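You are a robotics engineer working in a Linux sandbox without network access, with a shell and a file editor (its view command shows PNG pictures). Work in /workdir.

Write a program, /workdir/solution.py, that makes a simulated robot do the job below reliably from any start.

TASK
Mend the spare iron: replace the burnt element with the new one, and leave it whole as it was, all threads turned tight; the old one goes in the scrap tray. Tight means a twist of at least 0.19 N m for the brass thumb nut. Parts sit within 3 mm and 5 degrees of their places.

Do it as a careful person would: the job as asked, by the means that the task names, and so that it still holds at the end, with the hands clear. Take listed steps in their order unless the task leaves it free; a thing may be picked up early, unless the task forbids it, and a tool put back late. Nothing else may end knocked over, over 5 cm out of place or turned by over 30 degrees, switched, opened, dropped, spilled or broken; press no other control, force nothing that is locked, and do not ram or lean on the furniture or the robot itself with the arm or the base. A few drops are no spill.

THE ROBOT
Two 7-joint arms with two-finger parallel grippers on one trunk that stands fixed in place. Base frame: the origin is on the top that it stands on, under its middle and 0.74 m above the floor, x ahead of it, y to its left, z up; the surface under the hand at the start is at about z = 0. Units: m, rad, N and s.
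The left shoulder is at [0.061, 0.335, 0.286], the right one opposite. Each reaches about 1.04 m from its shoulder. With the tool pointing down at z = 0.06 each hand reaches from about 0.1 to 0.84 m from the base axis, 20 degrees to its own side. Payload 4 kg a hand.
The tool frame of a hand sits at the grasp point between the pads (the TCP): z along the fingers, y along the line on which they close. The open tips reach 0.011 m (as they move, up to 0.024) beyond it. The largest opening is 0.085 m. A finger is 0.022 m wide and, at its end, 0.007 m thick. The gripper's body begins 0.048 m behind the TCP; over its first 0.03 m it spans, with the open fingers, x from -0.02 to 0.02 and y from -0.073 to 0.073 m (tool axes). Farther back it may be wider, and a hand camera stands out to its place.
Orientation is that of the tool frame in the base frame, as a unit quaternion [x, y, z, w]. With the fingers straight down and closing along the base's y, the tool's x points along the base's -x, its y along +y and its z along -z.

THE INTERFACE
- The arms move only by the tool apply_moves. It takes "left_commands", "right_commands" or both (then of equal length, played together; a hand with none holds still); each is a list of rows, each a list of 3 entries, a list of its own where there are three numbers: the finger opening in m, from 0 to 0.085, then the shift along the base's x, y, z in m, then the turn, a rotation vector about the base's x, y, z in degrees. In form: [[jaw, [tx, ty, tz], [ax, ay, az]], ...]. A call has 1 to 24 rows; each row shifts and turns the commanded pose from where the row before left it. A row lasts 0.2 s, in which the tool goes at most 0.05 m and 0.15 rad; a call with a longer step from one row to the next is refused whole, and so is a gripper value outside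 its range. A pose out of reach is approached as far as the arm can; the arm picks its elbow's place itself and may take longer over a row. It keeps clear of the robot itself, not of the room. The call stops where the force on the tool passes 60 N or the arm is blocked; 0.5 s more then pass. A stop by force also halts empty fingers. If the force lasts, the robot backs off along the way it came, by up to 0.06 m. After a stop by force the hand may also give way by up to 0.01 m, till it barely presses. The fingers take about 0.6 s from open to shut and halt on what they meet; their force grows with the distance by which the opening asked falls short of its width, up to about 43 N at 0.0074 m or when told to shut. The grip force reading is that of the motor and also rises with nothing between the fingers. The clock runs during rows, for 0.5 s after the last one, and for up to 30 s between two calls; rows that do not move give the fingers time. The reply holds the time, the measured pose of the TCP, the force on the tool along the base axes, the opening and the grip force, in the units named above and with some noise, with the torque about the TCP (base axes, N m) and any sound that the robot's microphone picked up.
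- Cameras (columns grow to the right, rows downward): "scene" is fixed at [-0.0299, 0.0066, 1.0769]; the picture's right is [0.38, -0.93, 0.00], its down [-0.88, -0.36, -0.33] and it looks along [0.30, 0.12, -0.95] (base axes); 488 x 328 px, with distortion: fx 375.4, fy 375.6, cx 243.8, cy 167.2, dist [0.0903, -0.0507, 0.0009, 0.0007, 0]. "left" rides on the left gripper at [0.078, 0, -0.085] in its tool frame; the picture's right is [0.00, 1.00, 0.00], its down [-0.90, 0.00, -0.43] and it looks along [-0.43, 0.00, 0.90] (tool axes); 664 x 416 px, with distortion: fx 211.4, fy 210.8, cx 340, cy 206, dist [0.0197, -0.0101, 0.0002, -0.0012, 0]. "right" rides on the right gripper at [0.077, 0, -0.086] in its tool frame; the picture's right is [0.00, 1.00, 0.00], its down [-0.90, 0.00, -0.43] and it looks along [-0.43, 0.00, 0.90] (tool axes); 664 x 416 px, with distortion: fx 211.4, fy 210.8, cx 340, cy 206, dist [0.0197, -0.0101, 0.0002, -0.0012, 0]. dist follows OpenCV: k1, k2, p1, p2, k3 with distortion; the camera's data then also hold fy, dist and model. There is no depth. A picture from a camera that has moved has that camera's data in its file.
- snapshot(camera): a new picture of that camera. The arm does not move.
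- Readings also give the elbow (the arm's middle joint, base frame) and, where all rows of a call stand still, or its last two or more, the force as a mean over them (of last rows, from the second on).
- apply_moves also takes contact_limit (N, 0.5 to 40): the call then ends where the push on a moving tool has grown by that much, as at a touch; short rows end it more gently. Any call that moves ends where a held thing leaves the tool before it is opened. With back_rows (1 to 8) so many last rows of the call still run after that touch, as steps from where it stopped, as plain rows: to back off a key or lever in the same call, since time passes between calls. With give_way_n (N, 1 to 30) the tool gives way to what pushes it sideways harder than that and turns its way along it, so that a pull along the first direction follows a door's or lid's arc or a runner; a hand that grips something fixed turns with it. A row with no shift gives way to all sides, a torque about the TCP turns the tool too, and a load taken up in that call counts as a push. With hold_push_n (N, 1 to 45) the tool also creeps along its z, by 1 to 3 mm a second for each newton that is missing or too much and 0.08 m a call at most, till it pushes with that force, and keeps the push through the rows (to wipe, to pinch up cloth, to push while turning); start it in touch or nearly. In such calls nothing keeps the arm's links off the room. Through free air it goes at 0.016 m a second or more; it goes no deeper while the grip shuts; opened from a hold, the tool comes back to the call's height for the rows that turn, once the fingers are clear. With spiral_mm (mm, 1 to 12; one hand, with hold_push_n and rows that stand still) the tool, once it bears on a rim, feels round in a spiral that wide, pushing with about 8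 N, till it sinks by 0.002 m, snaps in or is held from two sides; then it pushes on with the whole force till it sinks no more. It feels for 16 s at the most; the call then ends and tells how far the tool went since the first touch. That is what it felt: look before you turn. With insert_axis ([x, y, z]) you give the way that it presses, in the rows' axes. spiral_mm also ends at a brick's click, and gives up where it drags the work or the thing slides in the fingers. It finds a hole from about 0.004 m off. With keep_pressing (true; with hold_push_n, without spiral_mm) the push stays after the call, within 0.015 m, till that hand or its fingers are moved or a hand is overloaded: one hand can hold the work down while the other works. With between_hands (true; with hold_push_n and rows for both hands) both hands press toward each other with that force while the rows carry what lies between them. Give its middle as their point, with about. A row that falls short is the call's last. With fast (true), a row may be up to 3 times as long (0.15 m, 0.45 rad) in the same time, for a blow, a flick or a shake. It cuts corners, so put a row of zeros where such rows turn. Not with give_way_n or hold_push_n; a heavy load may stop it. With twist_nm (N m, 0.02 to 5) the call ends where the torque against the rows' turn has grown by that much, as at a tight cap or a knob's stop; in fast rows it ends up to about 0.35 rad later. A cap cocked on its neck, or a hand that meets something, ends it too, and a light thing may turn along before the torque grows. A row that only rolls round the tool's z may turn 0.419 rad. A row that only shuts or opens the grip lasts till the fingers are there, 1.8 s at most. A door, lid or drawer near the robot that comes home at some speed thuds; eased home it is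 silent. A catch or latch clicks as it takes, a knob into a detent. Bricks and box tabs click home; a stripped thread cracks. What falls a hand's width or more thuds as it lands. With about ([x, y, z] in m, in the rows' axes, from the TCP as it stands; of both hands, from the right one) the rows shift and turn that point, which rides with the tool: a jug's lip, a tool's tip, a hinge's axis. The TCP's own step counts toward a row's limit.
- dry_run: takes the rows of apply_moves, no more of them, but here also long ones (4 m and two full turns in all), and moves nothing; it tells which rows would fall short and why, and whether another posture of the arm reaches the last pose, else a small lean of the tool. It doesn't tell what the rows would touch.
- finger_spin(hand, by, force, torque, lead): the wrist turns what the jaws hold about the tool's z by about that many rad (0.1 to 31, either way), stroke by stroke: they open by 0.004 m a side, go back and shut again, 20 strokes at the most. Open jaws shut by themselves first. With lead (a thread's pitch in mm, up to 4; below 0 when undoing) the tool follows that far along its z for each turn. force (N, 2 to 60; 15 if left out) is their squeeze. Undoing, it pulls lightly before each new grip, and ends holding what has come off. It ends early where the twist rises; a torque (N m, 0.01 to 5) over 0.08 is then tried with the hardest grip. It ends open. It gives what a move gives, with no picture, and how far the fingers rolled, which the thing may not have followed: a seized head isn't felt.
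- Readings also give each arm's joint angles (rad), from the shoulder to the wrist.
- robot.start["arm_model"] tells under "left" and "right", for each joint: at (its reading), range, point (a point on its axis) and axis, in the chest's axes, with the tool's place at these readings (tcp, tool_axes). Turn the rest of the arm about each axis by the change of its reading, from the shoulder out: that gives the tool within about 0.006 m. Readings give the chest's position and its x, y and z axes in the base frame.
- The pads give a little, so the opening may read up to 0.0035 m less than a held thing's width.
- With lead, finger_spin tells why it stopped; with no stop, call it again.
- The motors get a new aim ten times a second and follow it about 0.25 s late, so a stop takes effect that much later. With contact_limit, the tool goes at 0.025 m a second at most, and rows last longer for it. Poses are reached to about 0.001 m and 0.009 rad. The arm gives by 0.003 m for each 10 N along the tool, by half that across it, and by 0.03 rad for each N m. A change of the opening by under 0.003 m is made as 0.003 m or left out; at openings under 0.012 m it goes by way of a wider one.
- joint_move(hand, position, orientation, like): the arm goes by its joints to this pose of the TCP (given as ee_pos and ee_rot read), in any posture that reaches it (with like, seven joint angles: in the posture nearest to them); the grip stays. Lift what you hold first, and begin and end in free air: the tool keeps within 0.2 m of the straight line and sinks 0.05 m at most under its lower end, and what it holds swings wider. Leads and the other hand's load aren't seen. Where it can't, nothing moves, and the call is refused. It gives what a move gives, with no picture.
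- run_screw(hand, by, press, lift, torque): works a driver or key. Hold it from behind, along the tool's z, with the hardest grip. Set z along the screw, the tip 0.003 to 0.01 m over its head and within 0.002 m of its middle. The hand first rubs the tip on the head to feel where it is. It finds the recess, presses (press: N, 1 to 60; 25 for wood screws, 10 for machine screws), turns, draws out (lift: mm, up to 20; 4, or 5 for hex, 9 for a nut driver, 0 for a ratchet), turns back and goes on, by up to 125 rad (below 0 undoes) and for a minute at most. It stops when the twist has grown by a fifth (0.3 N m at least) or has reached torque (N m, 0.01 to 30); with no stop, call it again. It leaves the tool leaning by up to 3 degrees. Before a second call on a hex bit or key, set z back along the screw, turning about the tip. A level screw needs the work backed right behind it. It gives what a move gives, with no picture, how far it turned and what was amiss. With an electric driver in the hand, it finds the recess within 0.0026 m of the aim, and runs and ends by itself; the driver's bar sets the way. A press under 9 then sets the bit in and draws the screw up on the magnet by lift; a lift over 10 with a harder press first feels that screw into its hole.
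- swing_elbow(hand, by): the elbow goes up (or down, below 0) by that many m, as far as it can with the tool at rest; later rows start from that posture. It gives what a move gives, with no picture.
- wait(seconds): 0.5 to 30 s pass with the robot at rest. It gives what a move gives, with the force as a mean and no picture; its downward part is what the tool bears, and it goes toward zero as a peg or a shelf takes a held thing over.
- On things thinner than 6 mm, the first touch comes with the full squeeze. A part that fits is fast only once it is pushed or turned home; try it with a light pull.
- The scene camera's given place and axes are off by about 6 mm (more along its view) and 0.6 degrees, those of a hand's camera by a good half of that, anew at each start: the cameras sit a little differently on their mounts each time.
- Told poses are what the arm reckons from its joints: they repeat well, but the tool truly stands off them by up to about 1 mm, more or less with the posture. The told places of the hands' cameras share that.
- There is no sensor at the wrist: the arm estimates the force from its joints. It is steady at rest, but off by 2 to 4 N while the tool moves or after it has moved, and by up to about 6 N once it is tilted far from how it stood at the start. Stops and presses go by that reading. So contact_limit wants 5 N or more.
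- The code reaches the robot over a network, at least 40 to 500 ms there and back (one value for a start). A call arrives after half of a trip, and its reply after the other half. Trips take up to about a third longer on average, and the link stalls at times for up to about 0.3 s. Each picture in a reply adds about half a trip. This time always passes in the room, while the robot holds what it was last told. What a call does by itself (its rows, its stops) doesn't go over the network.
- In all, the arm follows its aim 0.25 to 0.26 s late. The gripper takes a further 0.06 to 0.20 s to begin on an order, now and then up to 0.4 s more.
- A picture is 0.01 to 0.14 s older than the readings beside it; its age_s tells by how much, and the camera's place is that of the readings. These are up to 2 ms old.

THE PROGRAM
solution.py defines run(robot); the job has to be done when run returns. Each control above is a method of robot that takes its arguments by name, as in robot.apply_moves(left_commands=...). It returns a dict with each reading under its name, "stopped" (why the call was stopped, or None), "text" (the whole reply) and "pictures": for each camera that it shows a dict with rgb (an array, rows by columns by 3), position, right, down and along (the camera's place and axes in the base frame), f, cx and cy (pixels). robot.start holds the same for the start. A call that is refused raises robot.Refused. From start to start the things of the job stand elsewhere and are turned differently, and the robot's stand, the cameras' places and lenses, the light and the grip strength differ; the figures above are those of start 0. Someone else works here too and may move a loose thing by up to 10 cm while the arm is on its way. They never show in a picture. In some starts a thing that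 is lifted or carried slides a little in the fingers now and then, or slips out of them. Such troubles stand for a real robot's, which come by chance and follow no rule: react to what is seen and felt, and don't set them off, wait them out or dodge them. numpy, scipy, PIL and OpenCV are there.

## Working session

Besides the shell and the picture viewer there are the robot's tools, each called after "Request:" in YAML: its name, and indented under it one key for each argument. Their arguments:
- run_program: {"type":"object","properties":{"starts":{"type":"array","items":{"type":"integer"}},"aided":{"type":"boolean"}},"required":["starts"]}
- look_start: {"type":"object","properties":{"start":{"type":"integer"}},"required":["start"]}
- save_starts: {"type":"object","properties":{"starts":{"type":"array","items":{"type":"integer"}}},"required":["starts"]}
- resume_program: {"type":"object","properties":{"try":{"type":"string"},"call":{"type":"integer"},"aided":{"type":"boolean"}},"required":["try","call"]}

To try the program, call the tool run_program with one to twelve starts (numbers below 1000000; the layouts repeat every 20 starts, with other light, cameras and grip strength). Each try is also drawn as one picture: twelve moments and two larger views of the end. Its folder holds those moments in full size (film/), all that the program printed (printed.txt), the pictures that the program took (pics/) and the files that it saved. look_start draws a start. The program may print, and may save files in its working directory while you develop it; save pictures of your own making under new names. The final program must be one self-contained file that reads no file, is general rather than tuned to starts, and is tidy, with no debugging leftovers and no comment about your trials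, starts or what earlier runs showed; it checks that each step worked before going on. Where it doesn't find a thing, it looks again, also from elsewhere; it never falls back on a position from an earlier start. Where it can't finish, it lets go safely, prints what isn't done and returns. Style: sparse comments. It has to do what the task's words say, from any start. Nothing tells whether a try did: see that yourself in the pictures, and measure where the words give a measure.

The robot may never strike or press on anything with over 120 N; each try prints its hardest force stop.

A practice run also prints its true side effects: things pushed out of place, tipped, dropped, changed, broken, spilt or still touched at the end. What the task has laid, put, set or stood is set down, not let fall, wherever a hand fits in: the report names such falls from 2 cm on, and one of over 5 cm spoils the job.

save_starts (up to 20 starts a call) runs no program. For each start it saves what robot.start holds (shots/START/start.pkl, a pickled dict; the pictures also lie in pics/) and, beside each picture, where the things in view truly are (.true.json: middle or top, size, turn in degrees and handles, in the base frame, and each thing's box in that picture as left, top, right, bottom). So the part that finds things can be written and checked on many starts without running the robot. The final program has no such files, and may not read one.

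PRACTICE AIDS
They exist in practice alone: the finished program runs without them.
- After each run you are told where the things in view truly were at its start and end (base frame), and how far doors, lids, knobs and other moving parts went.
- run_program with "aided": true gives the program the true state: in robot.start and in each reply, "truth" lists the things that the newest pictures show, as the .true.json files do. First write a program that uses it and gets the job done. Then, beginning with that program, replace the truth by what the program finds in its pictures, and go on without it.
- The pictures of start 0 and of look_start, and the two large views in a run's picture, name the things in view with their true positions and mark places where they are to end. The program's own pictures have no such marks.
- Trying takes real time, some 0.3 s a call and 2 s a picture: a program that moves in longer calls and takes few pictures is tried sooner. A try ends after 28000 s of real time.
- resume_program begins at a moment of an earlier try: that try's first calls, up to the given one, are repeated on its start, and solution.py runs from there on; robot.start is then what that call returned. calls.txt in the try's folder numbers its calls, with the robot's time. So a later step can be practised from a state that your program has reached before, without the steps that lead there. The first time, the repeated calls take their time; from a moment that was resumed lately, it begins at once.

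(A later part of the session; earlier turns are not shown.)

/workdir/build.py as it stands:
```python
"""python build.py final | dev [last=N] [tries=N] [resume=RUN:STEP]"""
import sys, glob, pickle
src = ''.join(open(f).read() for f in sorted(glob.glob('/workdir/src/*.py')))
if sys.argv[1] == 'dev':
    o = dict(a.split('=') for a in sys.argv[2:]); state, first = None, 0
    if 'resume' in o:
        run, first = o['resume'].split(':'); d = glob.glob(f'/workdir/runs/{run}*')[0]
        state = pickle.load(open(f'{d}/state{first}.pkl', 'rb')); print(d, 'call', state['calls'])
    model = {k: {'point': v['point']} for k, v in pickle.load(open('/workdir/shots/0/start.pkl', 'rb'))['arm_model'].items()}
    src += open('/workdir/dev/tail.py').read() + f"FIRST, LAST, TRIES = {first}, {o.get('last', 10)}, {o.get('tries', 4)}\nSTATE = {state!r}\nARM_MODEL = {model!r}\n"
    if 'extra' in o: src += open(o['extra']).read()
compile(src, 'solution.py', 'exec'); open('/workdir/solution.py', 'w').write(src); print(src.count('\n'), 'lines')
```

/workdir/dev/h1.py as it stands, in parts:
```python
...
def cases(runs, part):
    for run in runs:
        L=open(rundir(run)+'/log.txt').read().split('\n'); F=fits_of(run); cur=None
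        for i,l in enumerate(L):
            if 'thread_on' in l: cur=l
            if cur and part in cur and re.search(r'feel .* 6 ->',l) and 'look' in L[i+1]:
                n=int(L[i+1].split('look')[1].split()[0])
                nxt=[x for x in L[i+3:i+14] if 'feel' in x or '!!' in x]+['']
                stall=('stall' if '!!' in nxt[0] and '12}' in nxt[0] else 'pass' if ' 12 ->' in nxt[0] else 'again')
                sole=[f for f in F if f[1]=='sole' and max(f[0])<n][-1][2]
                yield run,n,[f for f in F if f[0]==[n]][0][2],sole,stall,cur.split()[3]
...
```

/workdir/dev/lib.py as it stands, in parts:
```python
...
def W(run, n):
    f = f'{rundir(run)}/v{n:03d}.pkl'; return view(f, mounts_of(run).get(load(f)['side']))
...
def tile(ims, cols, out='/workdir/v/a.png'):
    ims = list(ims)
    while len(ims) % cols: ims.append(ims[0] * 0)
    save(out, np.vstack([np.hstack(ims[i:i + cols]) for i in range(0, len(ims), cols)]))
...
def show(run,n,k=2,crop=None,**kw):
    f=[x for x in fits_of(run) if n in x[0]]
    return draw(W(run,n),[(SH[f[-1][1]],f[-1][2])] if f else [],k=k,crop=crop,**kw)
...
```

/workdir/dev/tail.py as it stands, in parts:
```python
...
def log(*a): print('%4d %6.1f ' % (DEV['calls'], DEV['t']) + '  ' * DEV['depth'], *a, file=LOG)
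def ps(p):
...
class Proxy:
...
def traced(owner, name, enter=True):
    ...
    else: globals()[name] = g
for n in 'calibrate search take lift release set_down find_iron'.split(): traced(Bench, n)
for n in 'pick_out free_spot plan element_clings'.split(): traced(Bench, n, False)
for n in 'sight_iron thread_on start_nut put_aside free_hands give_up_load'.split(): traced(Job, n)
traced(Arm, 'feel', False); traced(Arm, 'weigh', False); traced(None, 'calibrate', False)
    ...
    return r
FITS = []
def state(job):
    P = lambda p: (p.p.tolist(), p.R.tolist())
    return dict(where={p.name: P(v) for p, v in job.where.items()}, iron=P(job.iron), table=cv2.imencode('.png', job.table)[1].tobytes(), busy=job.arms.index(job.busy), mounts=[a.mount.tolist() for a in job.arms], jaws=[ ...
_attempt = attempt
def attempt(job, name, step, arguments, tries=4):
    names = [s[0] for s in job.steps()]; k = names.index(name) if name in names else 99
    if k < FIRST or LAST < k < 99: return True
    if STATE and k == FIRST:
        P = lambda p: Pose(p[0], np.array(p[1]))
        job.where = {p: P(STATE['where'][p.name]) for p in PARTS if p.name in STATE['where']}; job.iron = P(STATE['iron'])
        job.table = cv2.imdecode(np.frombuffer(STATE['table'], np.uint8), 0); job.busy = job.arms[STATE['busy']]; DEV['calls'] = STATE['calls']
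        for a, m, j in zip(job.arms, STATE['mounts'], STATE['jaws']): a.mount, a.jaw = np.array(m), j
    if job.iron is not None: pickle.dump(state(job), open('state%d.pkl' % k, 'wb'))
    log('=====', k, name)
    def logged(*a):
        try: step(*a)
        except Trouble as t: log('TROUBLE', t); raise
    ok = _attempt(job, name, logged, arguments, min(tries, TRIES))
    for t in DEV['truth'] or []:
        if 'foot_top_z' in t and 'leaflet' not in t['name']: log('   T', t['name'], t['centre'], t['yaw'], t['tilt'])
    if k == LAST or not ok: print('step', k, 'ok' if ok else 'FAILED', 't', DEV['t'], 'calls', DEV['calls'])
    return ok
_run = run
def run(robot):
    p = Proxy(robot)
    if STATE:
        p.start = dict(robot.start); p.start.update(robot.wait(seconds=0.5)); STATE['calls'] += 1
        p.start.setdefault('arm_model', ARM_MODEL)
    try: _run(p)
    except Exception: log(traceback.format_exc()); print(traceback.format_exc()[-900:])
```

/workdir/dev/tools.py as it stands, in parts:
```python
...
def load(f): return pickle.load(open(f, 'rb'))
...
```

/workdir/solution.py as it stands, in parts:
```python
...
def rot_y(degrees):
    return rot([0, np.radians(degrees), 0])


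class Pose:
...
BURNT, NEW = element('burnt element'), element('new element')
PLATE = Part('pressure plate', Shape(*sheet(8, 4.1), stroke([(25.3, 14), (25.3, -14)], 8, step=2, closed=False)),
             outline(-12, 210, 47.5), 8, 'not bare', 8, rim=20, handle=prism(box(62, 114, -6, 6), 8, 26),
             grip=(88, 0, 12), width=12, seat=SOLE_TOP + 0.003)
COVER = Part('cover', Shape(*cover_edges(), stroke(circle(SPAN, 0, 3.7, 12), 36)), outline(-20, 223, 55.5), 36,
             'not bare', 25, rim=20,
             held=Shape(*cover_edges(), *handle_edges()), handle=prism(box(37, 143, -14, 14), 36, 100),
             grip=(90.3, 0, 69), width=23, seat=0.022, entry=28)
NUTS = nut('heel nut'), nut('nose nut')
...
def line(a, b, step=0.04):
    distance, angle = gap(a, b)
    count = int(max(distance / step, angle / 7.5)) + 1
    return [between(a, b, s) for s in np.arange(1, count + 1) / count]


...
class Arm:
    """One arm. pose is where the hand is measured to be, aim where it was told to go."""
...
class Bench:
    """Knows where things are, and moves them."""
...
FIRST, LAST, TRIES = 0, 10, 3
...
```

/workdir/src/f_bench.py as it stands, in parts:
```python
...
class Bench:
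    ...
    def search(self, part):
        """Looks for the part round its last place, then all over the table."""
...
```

```bash
cd /workdir && python - <<'EOF'
s=open('dev/tail.py').read()
s=s.replace("for n in 'calibrate search take lift release set_down find_iron'.split(): traced(Bench, n)","for n in 'calibrate search take lift release set_down find_iron look_round'.split(): traced(Bench, n)")
s=s.replace("for n in 'pick_out free_spot plan element_clings'.split()","for n in 'pick_out free_spot plan element_clings make_out spot_nut inspect plan_nut'.split()")
s=s.replace("'sight_iron thread_on start_nut","'sight_iron get_past start_nut")
s=s.replace("FITS = []\n","""FITS = []
RNG = np.random.default_rng(0)
DROP = dict(left=None, count=0)
_lift, _follow = Bench.lift, Arm.follow
def lift(self, arm):
    DROP['left'] = None
    key = 'nut' if arm.load in NUTS else {BURNT: 'burnt', NEW: 'new', PLATE: 'plate', COVER: 'cover'}[arm.load]
    if DROP['count'] < DROPS.get('max', 3) and RNG.random() < DROPS.get(key, 0):
        DROP['left'] = RNG.uniform(0.02, 0.25 if key != 'nut' else 0.16); DROP['part'] = arm.load
    _lift(self, arm)
def follow(self, path, **options):
    if DROP['left'] is not None and self.load is DROP['part']:
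        poses = [self.aim] + path; way = np.cumsum([np.linalg.norm(b.p - a.p) for a, b in zip(poses, poses[1:])])
        if way[-1] > DROP['left']:
            k = int(np.argmax(way > DROP['left'])); DROP['left'] = None; DROP['count'] += 1
            _follow(self, path[:k + 1], **options)
            if self.load in NUTS and DROPS.get('tip'):
                back = self.aim; _follow(self, line(back, Pose(back.p + [0, 0, 0.01], back.R @ rot_y(-RNG.uniform(20, 60)))))
            log('DROP', self.load.name, ps(self.pose @ self.hold)); print('injected drop of', self.load.name, ps(self.pose @ self.hold))
            self.jaw = self.width + 0.01; _follow(self, [self.aim]); self.jaw = 0.0; _follow(self, [self.aim])
            return 'the held thing left the tool'
        DROP['left'] -= way[-1]
    return _follow(self, path, **options)
Bench.lift, Arm.follow = lift, follow
""")
s=s.replace("    if k < FIRST or LAST < k < 99: return True","    if k < FIRST or LAST < k < 99 or k in SKIP: return True")
s=s.replace("    p = Proxy(robot)\n","    global RNG\n    p = Proxy(robot); RNG = np.random.default_rng(int(robot.start['pictures']['left']['rgb'].sum()) + DROPS.get('seed', 0) if 'left' in robot.start.get('pictures', {}) else 1)\n")
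open('dev/tail.py','w').write(s)
s=open('build.py').read()
s=s.replace("""ARM_MODEL = {model!r}\\n\"""","""ARM_MODEL = {model!r}\\nDROPS = dict({o.get('drops', '').replace(':', '=')})\\nSKIP = [{o.get('skip', '')}]\\n\"""")
s=s.replace('[resume=RUN:STEP]','[resume=RUN:STEP] [drops=nut:0.5,plate:0.3,max:3,tip:1,seed:0] [skip=3,4]')
open('build.py','w').write(s)
EOF
sed -i 's/thread_on/get_past/g' dev/h1.py; python build.py dev tries=5 && tail -6 solution.py | cut -c1-200; python -c "
import os; os.chdir('/tmp'); exec(open('/workdir/solution.py').read()); print('ok')"; python -m pyflakes solution.py 2>&1 | head
```

```text
1786 lines
    except Exception: log(traceback.format_exc()); print(traceback.format_exc()[-900:])
FIRST, LAST, TRIES = 0, 10, 5
STATE = None
ARM_MODEL = {'left': {'point': [[0.06, 0.33, -0.1283], [0.0607, 0.3353, 0.0], [0.1121, 0.3353, 0.2041], [0.1652, 0.3231, 0.4074], [0.3508, 0.4005, 0.3522], [0.4439, 0.4427, 0.3245], [0.4443, 0.4426, 0
DROPS = dict()
SKIP = []
ok
python3.13: No module named pyflakes
```

Request:
run_program:
  starts: [1,3,4,5,6,8,12,13,14,16,17,18]
  aided: true

```text
start 1: the program ran to its end; ended at 831 s after 491 calls; force stops 0; side effects: none; picture: runs/025_start1/film.png
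truly, at the start (base frame, m): new element middle [0.312, -0.454, 0.012], turned -21.0 degrees; iron cover middle [0.28, -0.128, 0.072], turned -90.0 degrees; brass thumb nut middle [0.28, -0.027, 0.064], turned -90.0 degrees; brass thumb nut middle [0.28, -0.208, 0.064], turned -90.0 degrees; scrap tray top [0.295, 0.229, 0.004], turned -107.0 degrees; iron leaflet middle [0.63, -0.148, 0.133], turned -91.0 degrees; rubber service mat middle [0.28, -0.13, 0.005], turned -90.0 degrees; soleplate middle [0.28, -0.128, 0.038], turned -90.0 degrees
truly, at the end (base frame, m): iron cover middle [0.282, -0.128, 0.072], turned -90.0 degrees; brass thumb nut middle [0.282, -0.027, 0.064], turned -163.0 degrees; brass thumb nut middle [0.281, -0.208, 0.064], turned -143.0 degrees; burnt element middle [0.295, 0.228, 0.016], turned 73.0 degrees; scrap tray top [0.295, 0.229, 0.004], turned -107.0 degrees; rubber service mat middle [0.281, -0.13, 0.005], turned -90.0 degrees; soleplate middle [0.281, -0.128, 0.038], turned -90.0 degrees; striped t-shirt middle [0.218, -0.861, 0.032], its own corners (two of the hem, then the upper outer ends) [[0.139, -0.865, 0.001], [0.211, -0.857, 0.001], [0.268, -0.959, 0.001], [0.164, -0.784, 0.001]], the middle of its top edge [0.302, -0.883, 0.005], 20% lying open; iron leaflet middle [0.63, -0.148, 0.133], turned -91.0 degrees
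step 10 ok t 828.8 calls 489
The iron is mended.

start 3: the program ran to its end; ended at 1028 s after 550 calls; force stops 0; side effects: none; picture: runs/025_start3/film.png
truly, at the start (base frame, m): new element middle [0.276, -0.294, 0.012], turned -106.0 degrees; iron cover middle [0.28, 0.072, 0.072], turned -90.0 degrees; brass thumb nut middle [0.28, 0.173, 0.064], turned -90.0 degrees; brass thumb nut middle [0.28, -0.008, 0.064], turned -90.0 degrees; scrap tray top [0.286, 0.432, 0.004], turned -73.0 degrees; soleplate middle [0.28, 0.072, 0.038], turned -90.0 degrees; rubber service mat middle [0.28, 0.07, 0.005], turned -90.0 degrees; iron leaflet middle [0.618, 0.107, 0.133], turned -91.0 degrees; scrap tray middle [0.286, 0.432, 0.014], turned -73.0 degrees
truly, at the end (base frame, m): iron cover middle [0.28, 0.072, 0.072], turned -90.0 degrees; brass thumb nut middle [0.281, 0.173, 0.064], turned 105.0 degrees; brass thumb nut middle [0.28, -0.008, 0.064], turned 116.0 degrees; burnt element middle [0.287, 0.424, 0.016], turned -73.0 degrees; scrap tray top [0.286, 0.432, 0.004], turned -73.0 degrees; rubber service mat middle [0.28, 0.07, 0.005], turned -90.0 degrees; soleplate middle [0.28, 0.072, 0.038], turned -90.0 degrees; scrap tray middle [0.286, 0.432, 0.014], turned -73.0 degrees; iron leaflet middle [0.618, 0.107, 0.133], turned -91.0 degrees
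Trying to take the nose nut off: the nose nut slipped.
Trying to put the burnt element in the scrap tray: the burnt element slipped.
step 10 ok t 1025.1 calls 548
The iron is mended.

start 4: the program ran to its end; ended at 878 s after 519 calls; force stops 0; side effects: none; picture: runs/025_start4/film.png
truly, at the start (base frame, m): new element middle [0.352, -0.299, 0.012], turned -27.0 degrees; iron cover middle [0.28, 0.072, 0.072], turned -90.0 degrees; brass thumb nut middle [0.28, 0.173, 0.064], turned -90.0 degrees; brass thumb nut middle [0.28, -0.008, 0.064], turned -90.0 degrees; scrap tray top [0.252, 0.43, 0.004], turned -76.0 degrees; iron leaflet middle [0.622, 0.043, 0.133], turned -90.0 degrees; rubber service mat middle [0.28, 0.07, 0.005], turned -90.0 degrees; soleplate middle [0.28, 0.072, 0.038], turned -90.0 degrees; scrap tray middle [0.252, 0.43, 0.014], turned -76.0 degrees
truly, at the end (base frame, m): iron cover middle [0.279, 0.07, 0.072], turned -90.0 degrees; brass thumb nut middle [0.279, 0.172, 0.064], turned 96.0 degrees; brass thumb nut middle [0.28, -0.009, 0.064], turned 114.0 degrees; burnt element middle [0.252, 0.432, 0.016], turned 104.0 degrees; scrap tray top [0.252, 0.43, 0.004], turned -76.0 degrees; rubber service mat middle [0.28, 0.07, 0.005], turned -90.0 degrees; soleplate middle [0.28, 0.07, 0.038], turned -90.0 degrees; scrap tray middle [0.252, 0.43, 0.014], turned -76.0 degrees; iron leaflet middle [0.622, 0.043, 0.133], turned -90.0 degrees
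step 10 ok t 875.9 calls 517
The iron is mended.

start 5: the program ran to its end; ended at 904 s after 544 calls; force stops 0; side effects: none; picture: runs/025_start5/film.png
truly, at the start (base frame, m): new element middle [0.298, -0.265, 0.012], turned 122.0 degrees; iron cover middle [0.28, 0.022, 0.072], turned -90.0 degrees; brass thumb nut middle [0.28, 0.123, 0.064], turned -90.0 degrees; brass thumb nut middle [0.28, -0.058, 0.064], turned -90.0 degrees; scrap tray top [0.294, 0.345, 0.004], turned -89.0 degrees; iron leaflet middle [0.626, 0.058, 0.133], turned -89.0 degrees; rubber service mat middle [0.28, 0.02, 0.005], turned -90.0 degrees; soleplate middle [0.28, 0.022, 0.038], turned -90.0 degrees; scrap tray middle [0.294, 0.345, 0.014], turned -89.0 degrees
truly, at the end (base frame, m): new element middle [0.279, 0.023, 0.033], turned -90.0 degrees; pressure plate middle [0.278, 0.022, 0.036], turned -91.0 degrees; iron cover middle [0.278, 0.02, 0.072], turned -90.0 degrees; brass thumb nut middle [0.279, 0.121, 0.064], turned 139.0 degrees; brass thumb nut middle [0.278, -0.06, 0.064], turned -129.0 degrees; burnt element middle [0.294, 0.346, 0.016], turned 92.0 degrees; scrap tray top [0.294, 0.345, 0.004], turned -89.0 degrees; rubber service mat middle [0.28, 0.019, 0.005], turned -90.0 degrees; soleplate middle [0.278, 0.02, 0.038], turned -90.0 degrees; iron leaflet middle [0.626, 0.058, 0.133], turned -89.0 degrees; scrap tray middle [0.294, 0.345, 0.014], turned -89.0 degrees
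Trying to take the cover off: the cover is not where the fingers should hold it.
step 10 ok t 901.5 calls 542
The iron is mended.

start 6: the program ran to its end; ended at 862 s after 526 calls; force stops 0; side effects: none; picture: runs/025_start6/film.png
truly, at the start (base frame, m): new element middle [0.268, -0.319, 0.012], turned 139.0 degrees; iron cover middle [0.28, -0.028, 0.072], turned -90.0 degrees; brass thumb nut middle [0.28, 0.073, 0.064], turned -90.0 degrees; brass thumb nut middle [0.28, -0.108, 0.064], turned -90.0 degrees; scrap tray top [0.333, 0.321, 0.004], turned -76.0 degrees; iron leaflet middle [0.626, -0.069, 0.133], turned -90.0 degrees; scrap tray middle [0.333, 0.321, 0.014], turned -76.0 degrees; soleplate middle [0.28, -0.028, 0.038], turned -90.0 degrees; rubber service mat middle [0.28, -0.03, 0.005], turned -90.0 degrees
truly, at the end (base frame, m): iron cover middle [0.278, -0.025, 0.072], turned -90.0 degrees; brass thumb nut middle [0.278, 0.076, 0.064], turned -117.0 degrees; brass thumb nut middle [0.278, -0.105, 0.064], turned -165.0 degrees; burnt element middle [0.333, 0.323, 0.016], turned 104.0 degrees; scrap tray top [0.333, 0.321, 0.004], turned -76.0 degrees; rubber service mat middle [0.28, -0.029, 0.005], turned -90.0 degrees; soleplate middle [0.278, -0.026, 0.038], turned -90.0 degrees; iron leaflet middle [0.626, -0.069, 0.133], turned -90.0 degrees; scrap tray middle [0.333, 0.321, 0.014], turned -76.0 degrees
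step 10 ok t 859.7 calls 524
The iron is mended.

start 8: the program ran to its end; ended at 571 s after 267 calls; force stops 0; side effects: none; picture: runs/025_start8/film.png
truly, at the start (base frame, m): new element middle [0.273, -0.459, 0.012], turned -43.0 degrees; iron cover middle [0.23, -0.128, 0.072], turned -90.0 degrees; brass thumb nut middle [0.23, -0.027, 0.064], turned -90.0 degrees; brass thumb nut middle [0.23, -0.208, 0.064], turned -90.0 degrees; scrap tray top [0.233, 0.227, 0.004], turned -85.0 degrees; iron leaflet middle [0.574, -0.13, 0.133], turned -90.0 degrees; soleplate middle [0.23, -0.128, 0.038], turned -90.0 degrees; rubber service mat middle [0.23, -0.13, 0.005], turned -90.0 degrees; scrap tray middle [0.233, 0.227, 0.014], turned -85.0 degrees
truly, at the end (base frame, m): new element middle [0.273, -0.459, 0.012], turned -43.0 degrees; pressure plate middle [0.375, -0.262, 0.013], turned -90.0 degrees; iron cover middle [0.385, -0.004, 0.05], turned -90.0 degrees; brass thumb nut middle [0.279, -0.255, 0.016], turned 104.0 degrees; brass thumb nut middle [0.179, -0.254, 0.016], turned 105.0 degrees; burnt element middle [0.234, 0.227, 0.016], turned -85.0 degrees; scrap tray top [0.233, 0.227, 0.004], turned -85.0 degrees; rubber service mat middle [0.23, -0.13, 0.005], turned -90.0 degrees; soleplate middle [0.229, -0.129, 0.038], turned -90.0 degrees; striped t-shirt middle [0.168, -0.861, 0.032], its own corners (two of the hem, then the upper outer ends) [[0.089, -0.865, 0.001], [0.161, -0.857, 0.001], [0.218, -0.959, 0.001], [0.114, -0.784, 0.001]], the middle of its top edge [0.252, -0.883, 0.005], 20% lying open; iron leaflet middle [0.574, -0.13, 0.133], turned -90.0 degrees
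Trying to fit the new element: the left arm was stopped: it fell short.
Trying to fit the new element: the left arm was stopped: it fell short.
Trying to fit the new element: the left arm was stopped: it fell short.
Trying to fit the new element: the left arm was stopped: it fell short.
step 6 FAILED t 569.0 calls 265
Not done: fit the new element; fit the pressure plate; fit the cover; screw the heel nut on tight; screw the nose nut on tight

start 12: the program ran to its end; ended at 875 s after 516 calls; force stops 0; side effects: none; picture: runs/025_start12/film.png
truly, at the start (base frame, m): new element middle [0.308, -0.253, 0.012], turned -152.0 degrees; iron cover middle [0.28, 0.072, 0.072], turned -90.0 degrees; brass thumb nut middle [0.28, 0.173, 0.064], turned -90.0 degrees; brass thumb nut middle [0.28, -0.008, 0.064], turned -90.0 degrees; scrap tray top [0.28, 0.394, 0.004], turned -70.0 degrees; iron leaflet middle [0.617, 0.065, 0.133], turned -94.0 degrees; scrap tray middle [0.28, 0.394, 0.014], turned -70.0 degrees; rubber service mat middle [0.28, 0.07, 0.005], turned -90.0 degrees; soleplate middle [0.28, 0.072, 0.038], turned -90.0 degrees
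truly, at the end (base frame, m): iron cover middle [0.279, 0.071, 0.072], turned -91.0 degrees; brass thumb nut middle [0.28, 0.172, 0.064], turned 111.0 degrees; brass thumb nut middle [0.278, -0.009, 0.064], turned 114.0 degrees; burnt element middle [0.279, 0.398, 0.016], turned 110.0 degrees; scrap tray top [0.28, 0.394, 0.004], turned -70.0 degrees; rubber service mat middle [0.28, 0.07, 0.005], turned -90.0 degrees; soleplate middle [0.279, 0.071, 0.038], turned -91.0 degrees; iron leaflet middle [0.617, 0.065, 0.133], turned -94.0 degrees; scrap tray middle [0.28, 0.394, 0.014], turned -70.0 degrees
step 10 ok t 872.7 calls 514
The iron is mended.

start 13: the program ran to its end; ended at 839 s after 508 calls; force stops 0; side effects: none; picture: runs/025_start13/film.png
truly, at the start (base frame, m): new element middle [0.309, -0.385, 0.012], turned -94.0 degrees; iron cover middle [0.28, -0.028, 0.072], turned -90.0 degrees; brass thumb nut middle [0.28, 0.073, 0.064], turned -90.0 degrees; brass thumb nut middle [0.28, -0.108, 0.064], turned -90.0 degrees; scrap tray top [0.309, 0.318, 0.004], turned -102.0 degrees; iron leaflet middle [0.626, 0.02, 0.133], turned -91.0 degrees; scrap tray middle [0.309, 0.318, 0.014], turned -102.0 degrees; soleplate middle [0.28, -0.028, 0.038], turned -90.0 degrees; rubber service mat middle [0.28, -0.03, 0.005], turned -90.0 degrees
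truly, at the end (base frame, m): iron cover middle [0.28, -0.027, 0.072], turned -91.0 degrees; brass thumb nut middle [0.281, 0.075, 0.064], turned -140.0 degrees; brass thumb nut middle [0.28, -0.106, 0.064], turned -145.0 degrees; burnt element middle [0.308, 0.318, 0.016], turned 78.0 degrees; scrap tray top [0.309, 0.318, 0.004], turned -102.0 degrees; rubber service mat middle [0.28, -0.029, 0.005], turned -90.0 degrees; soleplate middle [0.28, -0.027, 0.038], turned -91.0 degrees; striped t-shirt middle [0.218, -0.761, 0.032], its own corners (two of the hem, then the upper outer ends) [[0.139, -0.765, 0.001], [0.211, -0.757, 0.001], [0.268, -0.859, 0.001], [0.164, -0.684, 0.001]], the middle of its top edge [0.302, -0.783, 0.005], 20% lying open; iron leaflet middle [0.626, 0.02, 0.133], turned -91.0 degrees
step 10 ok t 836.4 calls 506
The iron is mended.

start 14: the program ran to its end; ended at 868 s after 482 calls; force stops 0; side effects: none; picture: runs/025_start14/film.png
truly, at the start (base frame, m): new element middle [0.309, -0.29, 0.012], turned -19.0 degrees; iron cover middle [0.28, 0.022, 0.072], turned -90.0 degrees; brass thumb nut middle [0.28, 0.123, 0.064], turned -90.0 degrees; brass thumb nut middle [0.28, -0.058, 0.064], turned -90.0 degrees; scrap tray top [0.269, 0.343, 0.004], turned -101.0 degrees; iron leaflet middle [0.618, -0.003, 0.133], turned -89.0 degrees; rubber service mat middle [0.28, 0.02, 0.005], turned -90.0 degrees; soleplate middle [0.28, 0.022, 0.038], turned -90.0 degrees; scrap tray middle [0.269, 0.343, 0.014], turned -101.0 degrees
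truly, at the end (base frame, m): iron cover middle [0.278, 0.022, 0.072], turned -90.0 degrees; brass thumb nut middle [0.279, 0.123, 0.064], turned -162.0 degrees; brass thumb nut middle [0.279, -0.058, 0.064], turned -134.0 degrees; burnt element middle [0.269, 0.344, 0.016], turned 79.0 degrees; rubber service mat middle [0.28, 0.02, 0.005], turned -90.0 degrees; soleplate middle [0.279, 0.022, 0.038], turned -90.0 degrees; striped t-shirt middle [0.218, -0.711, 0.032], its own corners (two of the hem, then the upper outer ends) [[0.139, -0.715, 0.001], [0.211, -0.707, 0.001], [0.268, -0.809, 0.001], [0.164, -0.634, 0.001]], the middle of its top edge [0.302, -0.733, 0.005], 20% lying open; iron leaflet middle [0.618, -0.003, 0.133], turned -89.0 degrees; scrap tray middle [0.269, 0.343, 0.014], turned -101.0 degrees
step 10 ok t 865.6 calls 480
The iron is mended.

start 16: the program ran to its end; ended at 872 s after 527 calls; force stops 0; side effects: none; picture: runs/025_start16/film.png
truly, at the start (base frame, m): new element middle [0.273, -0.253, 0.012], turned 41.0 degrees; iron cover middle [0.28, 0.022, 0.072], turned -90.0 degrees; brass thumb nut middle [0.28, 0.123, 0.064], turned -90.0 degrees; brass thumb nut middle [0.28, -0.058, 0.064], turned -90.0 degrees; scrap tray top [0.316, 0.377, 0.004], turned -105.0 degrees; iron leaflet middle [0.628, 0.04, 0.133], turned -91.0 degrees; soleplate middle [0.28, 0.022, 0.038], turned -90.0 degrees; rubber service mat middle [0.28, 0.02, 0.005], turned -90.0 degrees; scrap tray middle [0.316, 0.377, 0.014], turned -105.0 degrees
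truly, at the end (base frame, m): iron cover middle [0.277, 0.028, 0.072], turned -90.0 degrees; brass thumb nut middle [0.277, 0.129, 0.064], turned -164.0 degrees; brass thumb nut middle [0.277, -0.052, 0.064], turned 134.0 degrees; burnt element middle [0.316, 0.377, 0.016], turned -105.0 degrees; scrap tray top [0.316, 0.377, 0.004], turned -105.0 degrees; rubber service mat middle [0.279, 0.023, 0.005], turned -90.0 degrees; soleplate middle [0.277, 0.028, 0.038], turned -90.0 degrees; striped t-shirt middle [0.218, -0.711, 0.032], its own corners (two of the hem, then the upper outer ends) [[0.139, -0.715, 0.001], [0.211, -0.707, 0.001], [0.267, -0.809, 0.001], [0.163, -0.634, 0.001]], the middle of its top edge [0.302, -0.733, 0.005], 20% lying open; iron leaflet middle [0.628, 0.04, 0.133], turned -91.0 degrees
step 10 ok t 870.1 calls 525
The iron is mended.

start 17: the program ran to its end; ended at 825 s after 494 calls; force stops 0; side effects: none; picture: runs/025_start17/film.png
truly, at the start (base frame, m): new element middle [0.269, -0.318, 0.012], turned 150.0 degrees; iron cover middle [0.28, -0.028, 0.072], turned -90.0 degrees; brass thumb nut middle [0.28, 0.073, 0.064], turned -90.0 degrees; brass thumb nut middle [0.28, -0.108, 0.064], turned -90.0 degrees; scrap tray top [0.3, 0.282, 0.004], turned -83.0 degrees; scrap tray middle [0.3, 0.282, 0.014], turned -83.0 degrees; iron leaflet middle [0.633, -0.059, 0.133], turned -90.0 degrees; soleplate middle [0.28, -0.028, 0.038], turned -90.0 degrees; rubber service mat middle [0.28, -0.03, 0.005], turned -90.0 degrees
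truly, at the end (base frame, m): new element middle [0.28, -0.026, 0.033], turned -90.0 degrees; pressure plate middle [0.279, -0.026, 0.036], turned -90.0 degrees; iron cover middle [0.278, -0.028, 0.072], turned -90.0 degrees; brass thumb nut middle [0.279, 0.073, 0.064], turned -119.0 degrees; brass thumb nut middle [0.279, -0.108, 0.064], turned -164.0 degrees; burnt element middle [0.3, 0.282, 0.016], turned 97.0 degrees; scrap tray top [0.3, 0.282, 0.004], turned -83.0 degrees; rubber service mat middle [0.28, -0.03, 0.005], turned -90.0 degrees; soleplate middle [0.279, -0.028, 0.038], turned -90.0 degrees; iron leaflet middle [0.633, -0.059, 0.133], turned -90.0 degrees; scrap tray middle [0.3, 0.282, 0.014], turned -83.0 degrees
step 10 ok t 822.3 calls 492
The iron is mended.

start 18: the program ran to its end; ended at 887 s after 508 calls; force stops 0; side effects: none; picture: runs/025_start18/film.png
truly, at the start (base frame, m): new element middle [0.268, -0.281, 0.012], turned -153.0 degrees; iron cover middle [0.28, 0.072, 0.072], turned -90.0 degrees; brass thumb nut middle [0.28, 0.173, 0.064], turned -90.0 degrees; brass thumb nut middle [0.28, -0.008, 0.064], turned -90.0 degrees; scrap tray top [0.264, 0.429, 0.004], turned -80.0 degrees; soleplate middle [0.28, 0.072, 0.038], turned -90.0 degrees; rubber service mat middle [0.28, 0.07, 0.005], turned -90.0 degrees; iron leaflet middle [0.62, 0.077, 0.133], turned -93.0 degrees; scrap tray middle [0.264, 0.429, 0.014], turned -80.0 degrees
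truly, at the end (base frame, m): iron cover middle [0.28, 0.072, 0.072], turned -90.0 degrees; brass thumb nut middle [0.281, 0.173, 0.064], turned 107.0 degrees; brass thumb nut middle [0.28, -0.008, 0.064], turned 117.0 degrees; burnt element middle [0.264, 0.429, 0.016], turned -80.0 degrees; scrap tray top [0.264, 0.429, 0.004], turned -80.0 degrees; rubber service mat middle [0.28, 0.07, 0.005], turned -90.0 degrees; soleplate middle [0.28, 0.072, 0.038], turned -90.0 degrees; scrap tray middle [0.264, 0.429, 0.014], turned -80.0 degrees; iron leaflet middle [0.62, 0.077, 0.133], turned -93.0 degrees
step 10 ok t 884.4 calls 506
The iron is mended.
```

```bash
cd /workdir && cp -r src dev/src_025 && grep -h finger_spin runs/025_start{1,3,4}/log.txt | cut -c1-400; echo; grep -n -A45 "===== 6" runs/025_start8/log.txt | cut -c1-220
```

```text
 409  666.2  !! finger_spin {'hand': 'left', 'by': 1.0, 'torque': 0.22, 'lead': 1} fingers rolled: 0.017 | strokes: 2 | stopped: the twist at the wrist rose to the torque asked for
 487  826.6  !! finger_spin {'hand': 'left', 'by': 1.0, 'torque': 0.22, 'lead': 1} fingers rolled: 0.279 | strokes: 2 | stopped: the twist at the wrist rose to the torque asked for
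 466  853.8  !! finger_spin {'hand': 'right', 'by': 1.0, 'torque': 0.22, 'lead': 1} fingers rolled: 0.017 | strokes: 2 | stopped: the twist at the wrist rose to the torque asked for
 546 1022.7  !! finger_spin {'hand': 'right', 'by': 1.0, 'torque': 0.22, 'lead': 1} fingers rolled: 0.0 | strokes: 2 | stopped: the twist at the wrist rose to the torque asked for
 437  723.2  !! finger_spin {'hand': 'right', 'by': 1.0, 'torque': 0.22, 'lead': 1} fingers rolled: 0.0 | strokes: 2 | stopped: the twist at the wrist rose to the torque asked for
 515  873.7  !! finger_spin {'hand': 'right', 'by': 1.0, 'torque': 0.22, 'lead': 1} fingers rolled: 0.035 | strokes: 2 | stopped: the twist at the wrist rose to the torque asked for

283: 230  462.3  ===== 6 fit the new element
284- 230  462.3  plan new element [(229.2 -26.5 20.2 y-90.03 t0.00)] [0 180] range(-20, 31, 5) -> [left (31.0 0.0 31.3 y-0.00 t160.00) (229.2 -26.5 20.2 y-90.03 t0.00)]
285- 230  462.3  take left new element (31.0 0.0 31.3 y-0.00 t160.00)
286- 233  473.2    route left 0.180 201 of 300 rows 66 cost 1.270
287- 236  488.6    !! apply_moves {} left hand out of reach, approached as far as the arm can: row 14 (row 14: the arm would meet the other arm; short by 0.004 m and 0.017 rad)
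288- 236  488.6  TROUBLE the left arm was stopped: it fell short
289- 236  488.6  free_hands 
290- 238  490.8  find_iron 
291- 239  492.2    route left 0.180 263 of 300 rows 37 cost 0.199
292- 242  501.5    look 55 left (229.5 -127.0 200.7 y-179.66 t179.89) w 0.0851 F [-1.7 -0.6  0. ]
293- 242  501.5    settle [v55] sole (226.3 -26.4 20.2 y-89.68 t0.00) d [-0.1 -3.   0. ] [-0.    0.    0.35] met 0.97 vis 0.58
294- 242  501.5    settle [v55] mat (228.7 -129.8 0.1 y90.01 t0.01) d [-0.6 -1.9  0.1] [ 0.01 -0.   -0.34] met 0.93 vis 0.67
295- 242  501.5  plan new element [(226.3 -26.4 20.2 y-89.68 t0.00)] [0 180] range(-20, 31, 5) -> [left (31.0 0.0 31.3 y-0.00 t160.00) (226.3 -26.4 20.2 y-89.68 t0.00)]
296- 242  501.5  take left new element (31.0 0.0 31.3 y-0.00 t160.00)
297- 243  503.4    route left 0.180 201 of 300 rows 61 cost 1.196
298- 246  518.1    !! apply_moves {} left hand out of reach, approached as far as the arm can: row 4 (row 4: the arm would meet the other arm; short by 0.005 m and 0.052 rad)
299- 246  518.1  TROUBLE the left arm was stopped: it fell short
300- 246  518.1  free_hands 
301- 248  520.4  find_iron 
302- 251  529.2    !! swing_elbow {'hand': 'left', 'by': 0.021855834882794523} 
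303- 252  529.2    look 56 left (226.9 -128.1 200.1 y-179.89 t179.89) w 0.0851 F [-0.4 -1.  -1.4]
304- 252  529.2    settle [v56] sole (226.7 -26.4 20.2 y-89.61 t0.00) d [0.1 0.4 0. ] [-0.    0.    0.07] met 0.97 vis 0.59
305- 252  529.2    settle [v56] mat (229.1 -129.7 -0.1 y90.01 t0.01) d [ 0.2  0.2 -0.2] [ 0.01 -0.01 -0.06] met 0.93 vis 0.67
306- 252  529.2  plan new element [(226.7 -26.4 20.2 y-89.61 t0.00)] [0 180] range(-20, 31, 5) -> [left (31.0 0.0 31.3 y-0.00 t160.00) (226.7 -26.4 20.2 y-89.61 t0.00)]
307- 252  529.2  take left new element (31.0 0.0 31.3 y-0.00 t160.00)
308- 253  531.2    route left 0.180 201 of 300 rows 61 cost 1.196
309- 256  544.5    !! apply_moves {} left hand out of reach, approached as far as the arm can: row 4 (row 4: the arm would meet the other arm; short by 0.008 m and 0.087 rad)
310- 256  544.5  TROUBLE the left arm was stopped: it fell short
311- 256  544.5  free_hands 
312- 258  546.9  find_iron 
313- 261  553.9    look 57 left (228.0 -128.2 199.7 y-179.77 t179.59) w 0.0851 F [-1.4 -0.9 -0.5]
314- 261  553.9    settle [v57] sole (226.2 -26.5 20.2 y-89.63 t0.00) d [ 0.  -0.4  0. ] [-0.    0.   -0.02] met 0.98 vis 0.59
315- 261  553.9    settle [v57] mat (228.6 -129.8 0.1 y90.05 t0.01) d [-0.1 -0.   0.2] [ 0.   -0.01  0.06] met 0.92 vis 0.67
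316- 261  553.9  plan new element [(226.2 -26.5 20.2 y-89.63 t0.00)] [0 180] range(-20, 31, 5) -> [left (31.0 0.0 31.3 y-0.00 t160.00) (226.2 -26.5 20.2 y-89.63 t0.00)]
317- 261  553.9  take left new element (31.0 0.0 31.3 y-0.00 t160.00)
318- 262  555.8    route left 0.180 201 of 300 rows 61 cost 1.196
319- 265  569.0    !! apply_moves {} left hand out of reach, approached as far as the arm can: row 4 (row 4: the arm would meet the other arm; short by 0.011 m and 0.122 rad)
320- 265  569.0  TROUBLE the left arm was stopped: it fell short
321- 265  569.0     T new element [0.273, -0.459, 0.012] -43.0 0
322- 265  569.0     T pressure plate [0.375, -0.262, 0.013] -90.0 0
323- 265  569.0     T iron cover [0.385, -0.004, 0.05] -90.0 0
324- 265  569.0     T brass thumb nut [0.279, -0.255, 0.016] 104.0 0
325- 265  569.0     T brass thumb nut [0.179, -0.254, 0.016] 105.0 0
326- 265  569.0     T burnt element [0.234, 0.227, 0.016] -85.0 0
327- 265  569.0     T rubber service mat [0.23, -0.13, 0.005] -90.0 0
328- 265  569.0     T soleplate [0.229, -0.129, 0.038] -90.0 0
```

```bash
cd /workdir && grep -n -A32 "===== 3" runs/025_start5/log.txt | cut -c1-200; grep -h "calibrate \|settle.*mat" runs/025_start8/log.txt | head -8 | cut -c1-250
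```

```text
181: 176  327.8  ===== 3 take the cover off
182- 176  327.8  plan cover [(429.4 246.7 0.0 y-90.10 t0.00)] -> [left (90.3 0.0 93.0 y-0.00 t180.00) (429.4 246.7 0.0 y-90.10 t0.00)]
183- 176  327.8  take left cover (90.3 0.0 93.0 y-0.00 t180.00)
184- 179  333.7    go (279.0 31.7 165.0 y-90.10 t180.00) err (0.0 0.0 -0.7 a0.2) F [-2. -1. -0.]
185- 180  333.7    look 38 left (279.0 31.7 164.3 y-90.00 t179.84) w 0.0464 F [-2.  -0.6 -0.5]
186- 180  333.7    settle [v38] cover (277.9 119.9 21.9 y-89.87 t0.02) d [ 2.1 -1.3 -0.1] [-0.   -0.02  0.23] met 0.92 vis 0.70
187- 181  337.1    feel left (278.1 29.6 115.0 y-89.87 t180.00) -> 0.0000
188- 182  337.1    look 39 left (278.5 30.3 114.4 y-90.00 t179.84) w 0.0464 F [-0.6 -1.9  0.6]
189- 182  337.1    settle [v39] cover (277.7 119.6 21.5 y-89.87 t0.03) d [ 0.3 -0.1 -0.4] [-0.02 -0.03 -0.  ] met 0.91 vis 0.62
190- 183  338.5  lift left
191- 184  340.1    feel left (278.2 29.7 129.8 y-89.90 t179.97) 20 -> 0.0000
192- 186  341.9    look 40 left (277.8 29.6 175.2 y-90.00 t179.74) w 0.0222 F [-0.2 -1.  -5.4]
193- 186  341.9    settle [v40] cover held (278.1 116.9 81.4 y-89.71 t0.33) d [ 2.6  0.4 -0.4] [-0.07  0.53  0.29] met 0.51 vis 0.61
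194- 186  341.9  TROUBLE the cover is not where the fingers should hold it
195- 186  341.9  free_hands 
196- 187  343.1    put_aside left
197- 187  343.1      free_spot left (429.4 246.7 0.0 y-90.10 t0.00) -> (444.4 246.7 0.0 y-90.10 t0.00)
198- 187  343.1      set_down left (444.4 246.7 0.0 y-90.10 t0.00)
199- 187  343.1        route left 0.178 0 of 1 rows 7 cost 0.000
200- 189  347.0        !! swing_elbow {'hand': 'left', 'by': 0.01805326196457846} 
201- 190  348.0        go (444.2 156.4 133.0 y-90.10 t180.00) err (-0.6 0.6 -0.5 a0.6) F [-2. -0. -3.]
202- 191  348.0        look 41 left (443.6 157.0 132.5 y-89.68 t179.64) w 0.0222 F [-1.9 -0.5 -3.3]
203- 191  348.0        settle [v41] cover held (447.1 247.2 32.1 y-89.89 t4.08) d [ 0.4  3.5 -7.7] [ 3.2  -2.22 -0.27] met 0.48 vis 0.72
204- 191  348.0    give_up_load left
205- 191  348.0      free_spot left (443.6 247.6 0.7 y-89.68 t0.36) -> (443.6 247.6 0.7 y-89.68 t0.36)
206- 192  349.2      go (443.6 157.0 153.4 y-89.68 t179.64) err (-0.5 -0.2 -0.2 a0.2) F [-0. -1. -6.]
207- 193  352.5        !! apply_moves {'contact_limit': 8} stopped in row 13 (left hand): the force on the tool changed by as much as was asked; the commanded pose now lies on the row's line, as far a
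208- 195  354.6        !! apply_moves {'contact_limit': 8} stopped in row 3 (left hand): the force on the tool changed by as much as was asked; the commanded pose now lies on the row's line, as far al
209- 195  354.6      feel left (443.6 157.0 93.4 y-89.68 t179.64) -> 0.0161
210- 195  354.6      release left
211- 199  358.9  search cover
212- 199  358.9    look_round [0.4444 0.1464 0.    ] 0.2000
213- 203  368.3      look 42 left (444.2 146.2 199.7 y39.52 t179.74) w 0.0850 F [-2.2  0.1 -1.1]
   5   20.2  calibrate right [v2]
  11   32.3    calibrate [v2 v3 v4 v5] (229.6 -124.4 0.0 y90.00 t0.00) -> [[ 0.0007  0.0011  0.0022 -0.0007 -0.0009  0.0047] (230.3 -130.0 0.0 y90.08 t0.00) 344]
  12   38.0  calibrate left [v1]
  20   56.0    calibrate [v1 v6 v7 v8] (224.6 -126.7 0.0 y90.00 t0.00) -> [[ 0.0006 -0.0022 -0.0033  0.003   0.0038 -0.0017] (229.1 -129.4 0.0 y89.99 t0.00) 322]
 242  501.5    settle [v55] mat (228.7 -129.8 0.1 y90.01 t0.01) d [-0.6 -1.9  0.1] [ 0.01 -0.   -0.34] met 0.93 vis 0.67
 252  529.2    settle [v56] mat (229.1 -129.7 -0.1 y90.01 t0.01) d [ 0.2  0.2 -0.2] [ 0.01 -0.01 -0.06] met 0.93 vis 0.67
 261  553.9    settle [v57] mat (228.6 -129.8 0.1 y90.05 t0.01) d [-0.1 -0.   0.2] [ 0.   -0.01  0.06] met 0.92 vis 0.67
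```

```bash
cd /workdir && cat > dev/s1.py <<'EOF'
"""lowest fit shares per shape over runs"""
import sys,glob,re,collections,numpy as np
rows=collections.defaultdict(list)
for f in sorted(sum([glob.glob(f'/workdir/runs/{r}*/log.txt') for r in sys.argv[1:]],[])):
    ctx=''
    for l in open(f):
        m=re.search(r'settle \[(.*?)\] (.*?) \(.*met ([\d.]+) vis ([\d.]+)',l)
        if m: rows[m[2]].append((float(m[3]),float(m[4]),f.split('/')[3].replace('start',''),m[1]))
for k,v in rows.items():
    v.sort(); print(k,len(v),'median %.2f'%v[len(v)//2][0],' '.join('%.2f/%.2f@%s:%s'%x for x in v[:9]))
EOF
python dev/s1.py 025
```

```text
cover 120 median 0.90 0.20/0.69@025_8:v6 v7 v8 0.21/0.66@025_4:v6 v7 v8 0.22/0.64@025_6:v6 v7 v8 0.22/0.66@025_17:v6 v7 v8 0.24/0.63@025_14:v6 v7 v8 0.24/0.69@025_18:v6 v7 v8 0.26/0.67@025_16:v6 v7 v8 0.29/0.65@025_1:v6 v7 v8 0.34/0.64@025_3:v6 v7 v8
scrap tray 37 median 0.99 0.86/0.63@025_13:v1 0.88/0.62@025_17:v1 0.91/0.59@025_12:v1 0.91/0.67@025_16:v1 0.94/0.37@025_4:v52 0.95/0.62@025_6:v48 0.96/0.56@025_13:v48 0.96/0.58@025_14:v1 0.96/0.60@025_16:v49
new element 137 median 0.93 0.19/0.49@025_12:v56 0.74/0.49@025_17:v62 0.75/0.51@025_17:v64 0.76/0.40@025_1:v61 0.76/0.51@025_17:v63 0.76/0.74@025_16:v2 0.81/0.45@025_17:v61 0.81/0.54@025_17:v65 0.81/0.74@025_12:v2
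heel nut 337 median 0.89 0.69/0.47@025_1:v9 v10 0.72/0.31@025_12:v20 0.76/0.47@025_3:v14 0.77/0.44@025_4:v17 0.77/0.46@025_4:v15 0.77/0.47@025_14:v17 0.78/0.45@025_12:v110 0.78/0.45@025_8:v16 0.78/0.46@025_5:v9 v10
nose nut 351 median 0.88 0.65/0.47@025_1:v23 v24 0.71/0.47@025_8:v29 0.73/0.30@025_12:v119 0.73/0.45@025_8:v31 0.74/0.47@025_8:v32 0.75/0.47@025_12:v25 0.75/0.47@025_5:v133 0.76/0.44@025_5:v33 0.76/0.47@025_13:v32
cover held 107 median 0.89 0.48/0.72@025_5:v41 0.51/0.61@025_5:v40 0.80/0.65@025_4:v94 0.81/0.63@025_4:v90 0.82/0.64@025_4:v92 0.82/0.69@025_1:v81 0.83/0.64@025_4:v93 0.83/0.65@025_4:v95 0.85/0.60@025_4:v91
pressure plate 175 median 0.86 0.22/0.68@025_16:v69 0.70/0.48@025_14:v76 0.70/0.51@025_16:v83 0.72/0.45@025_16:v84 0.72/0.53@025_3:v92 0.72/0.55@025_14:v77 0.73/0.55@025_5:v85 0.73/0.56@025_13:v81 0.74/0.57@025_17:v77
burnt element 63 median 0.87 0.69/0.50@025_13:v53 0.71/0.69@025_4:v50 0.75/0.50@025_14:v53 0.79/0.63@025_1:v50 0.80/0.63@025_13:v50 0.80/0.63@025_14:v50 0.81/0.43@025_3:v68 0.81/0.51@025_1:v53 0.81/0.66@025_14:v54
sole 36 median 1.00 0.96/0.41@025_3:v85 v86 0.97/0.58@025_8:v55 0.97/0.59@025_8:v56 0.98/0.35@025_1:v58 v59 0.98/0.59@025_8:v57 0.99/0.36@025_3:v73 v74 0.99/0.41@025_4:v74 v75 0.99/0.42@025_1:v70 v71 1.00/0.19@025_1:v82 v83
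mat 3 median 0.93 0.92/0.67@025_8:v57 0.93/0.67@025_8:v55 0.93/0.67@025_8:v56
```

```bash
cd /workdir && python - <<'EOF'
exec(open('dev/lib.py').read())
tile([show('025_start5',n,2,(130,0,550,330),gam=.7) for n in (40,41)],2)
for n in (39,40,41):
    print([ (t['centre'],t['yaw'],t['tilt']) for t in W('025_start5',n).truth if t['name']=='iron cover' and 'centre' in t])
EOF
```

```text
[([0.279, 0.019, 0.072], -90.0, 0)]
[([0.278, 0.019, 0.116], -90.0, 0)]
[([0.444, 0.147, 0.073], -90.0, 1)]
```

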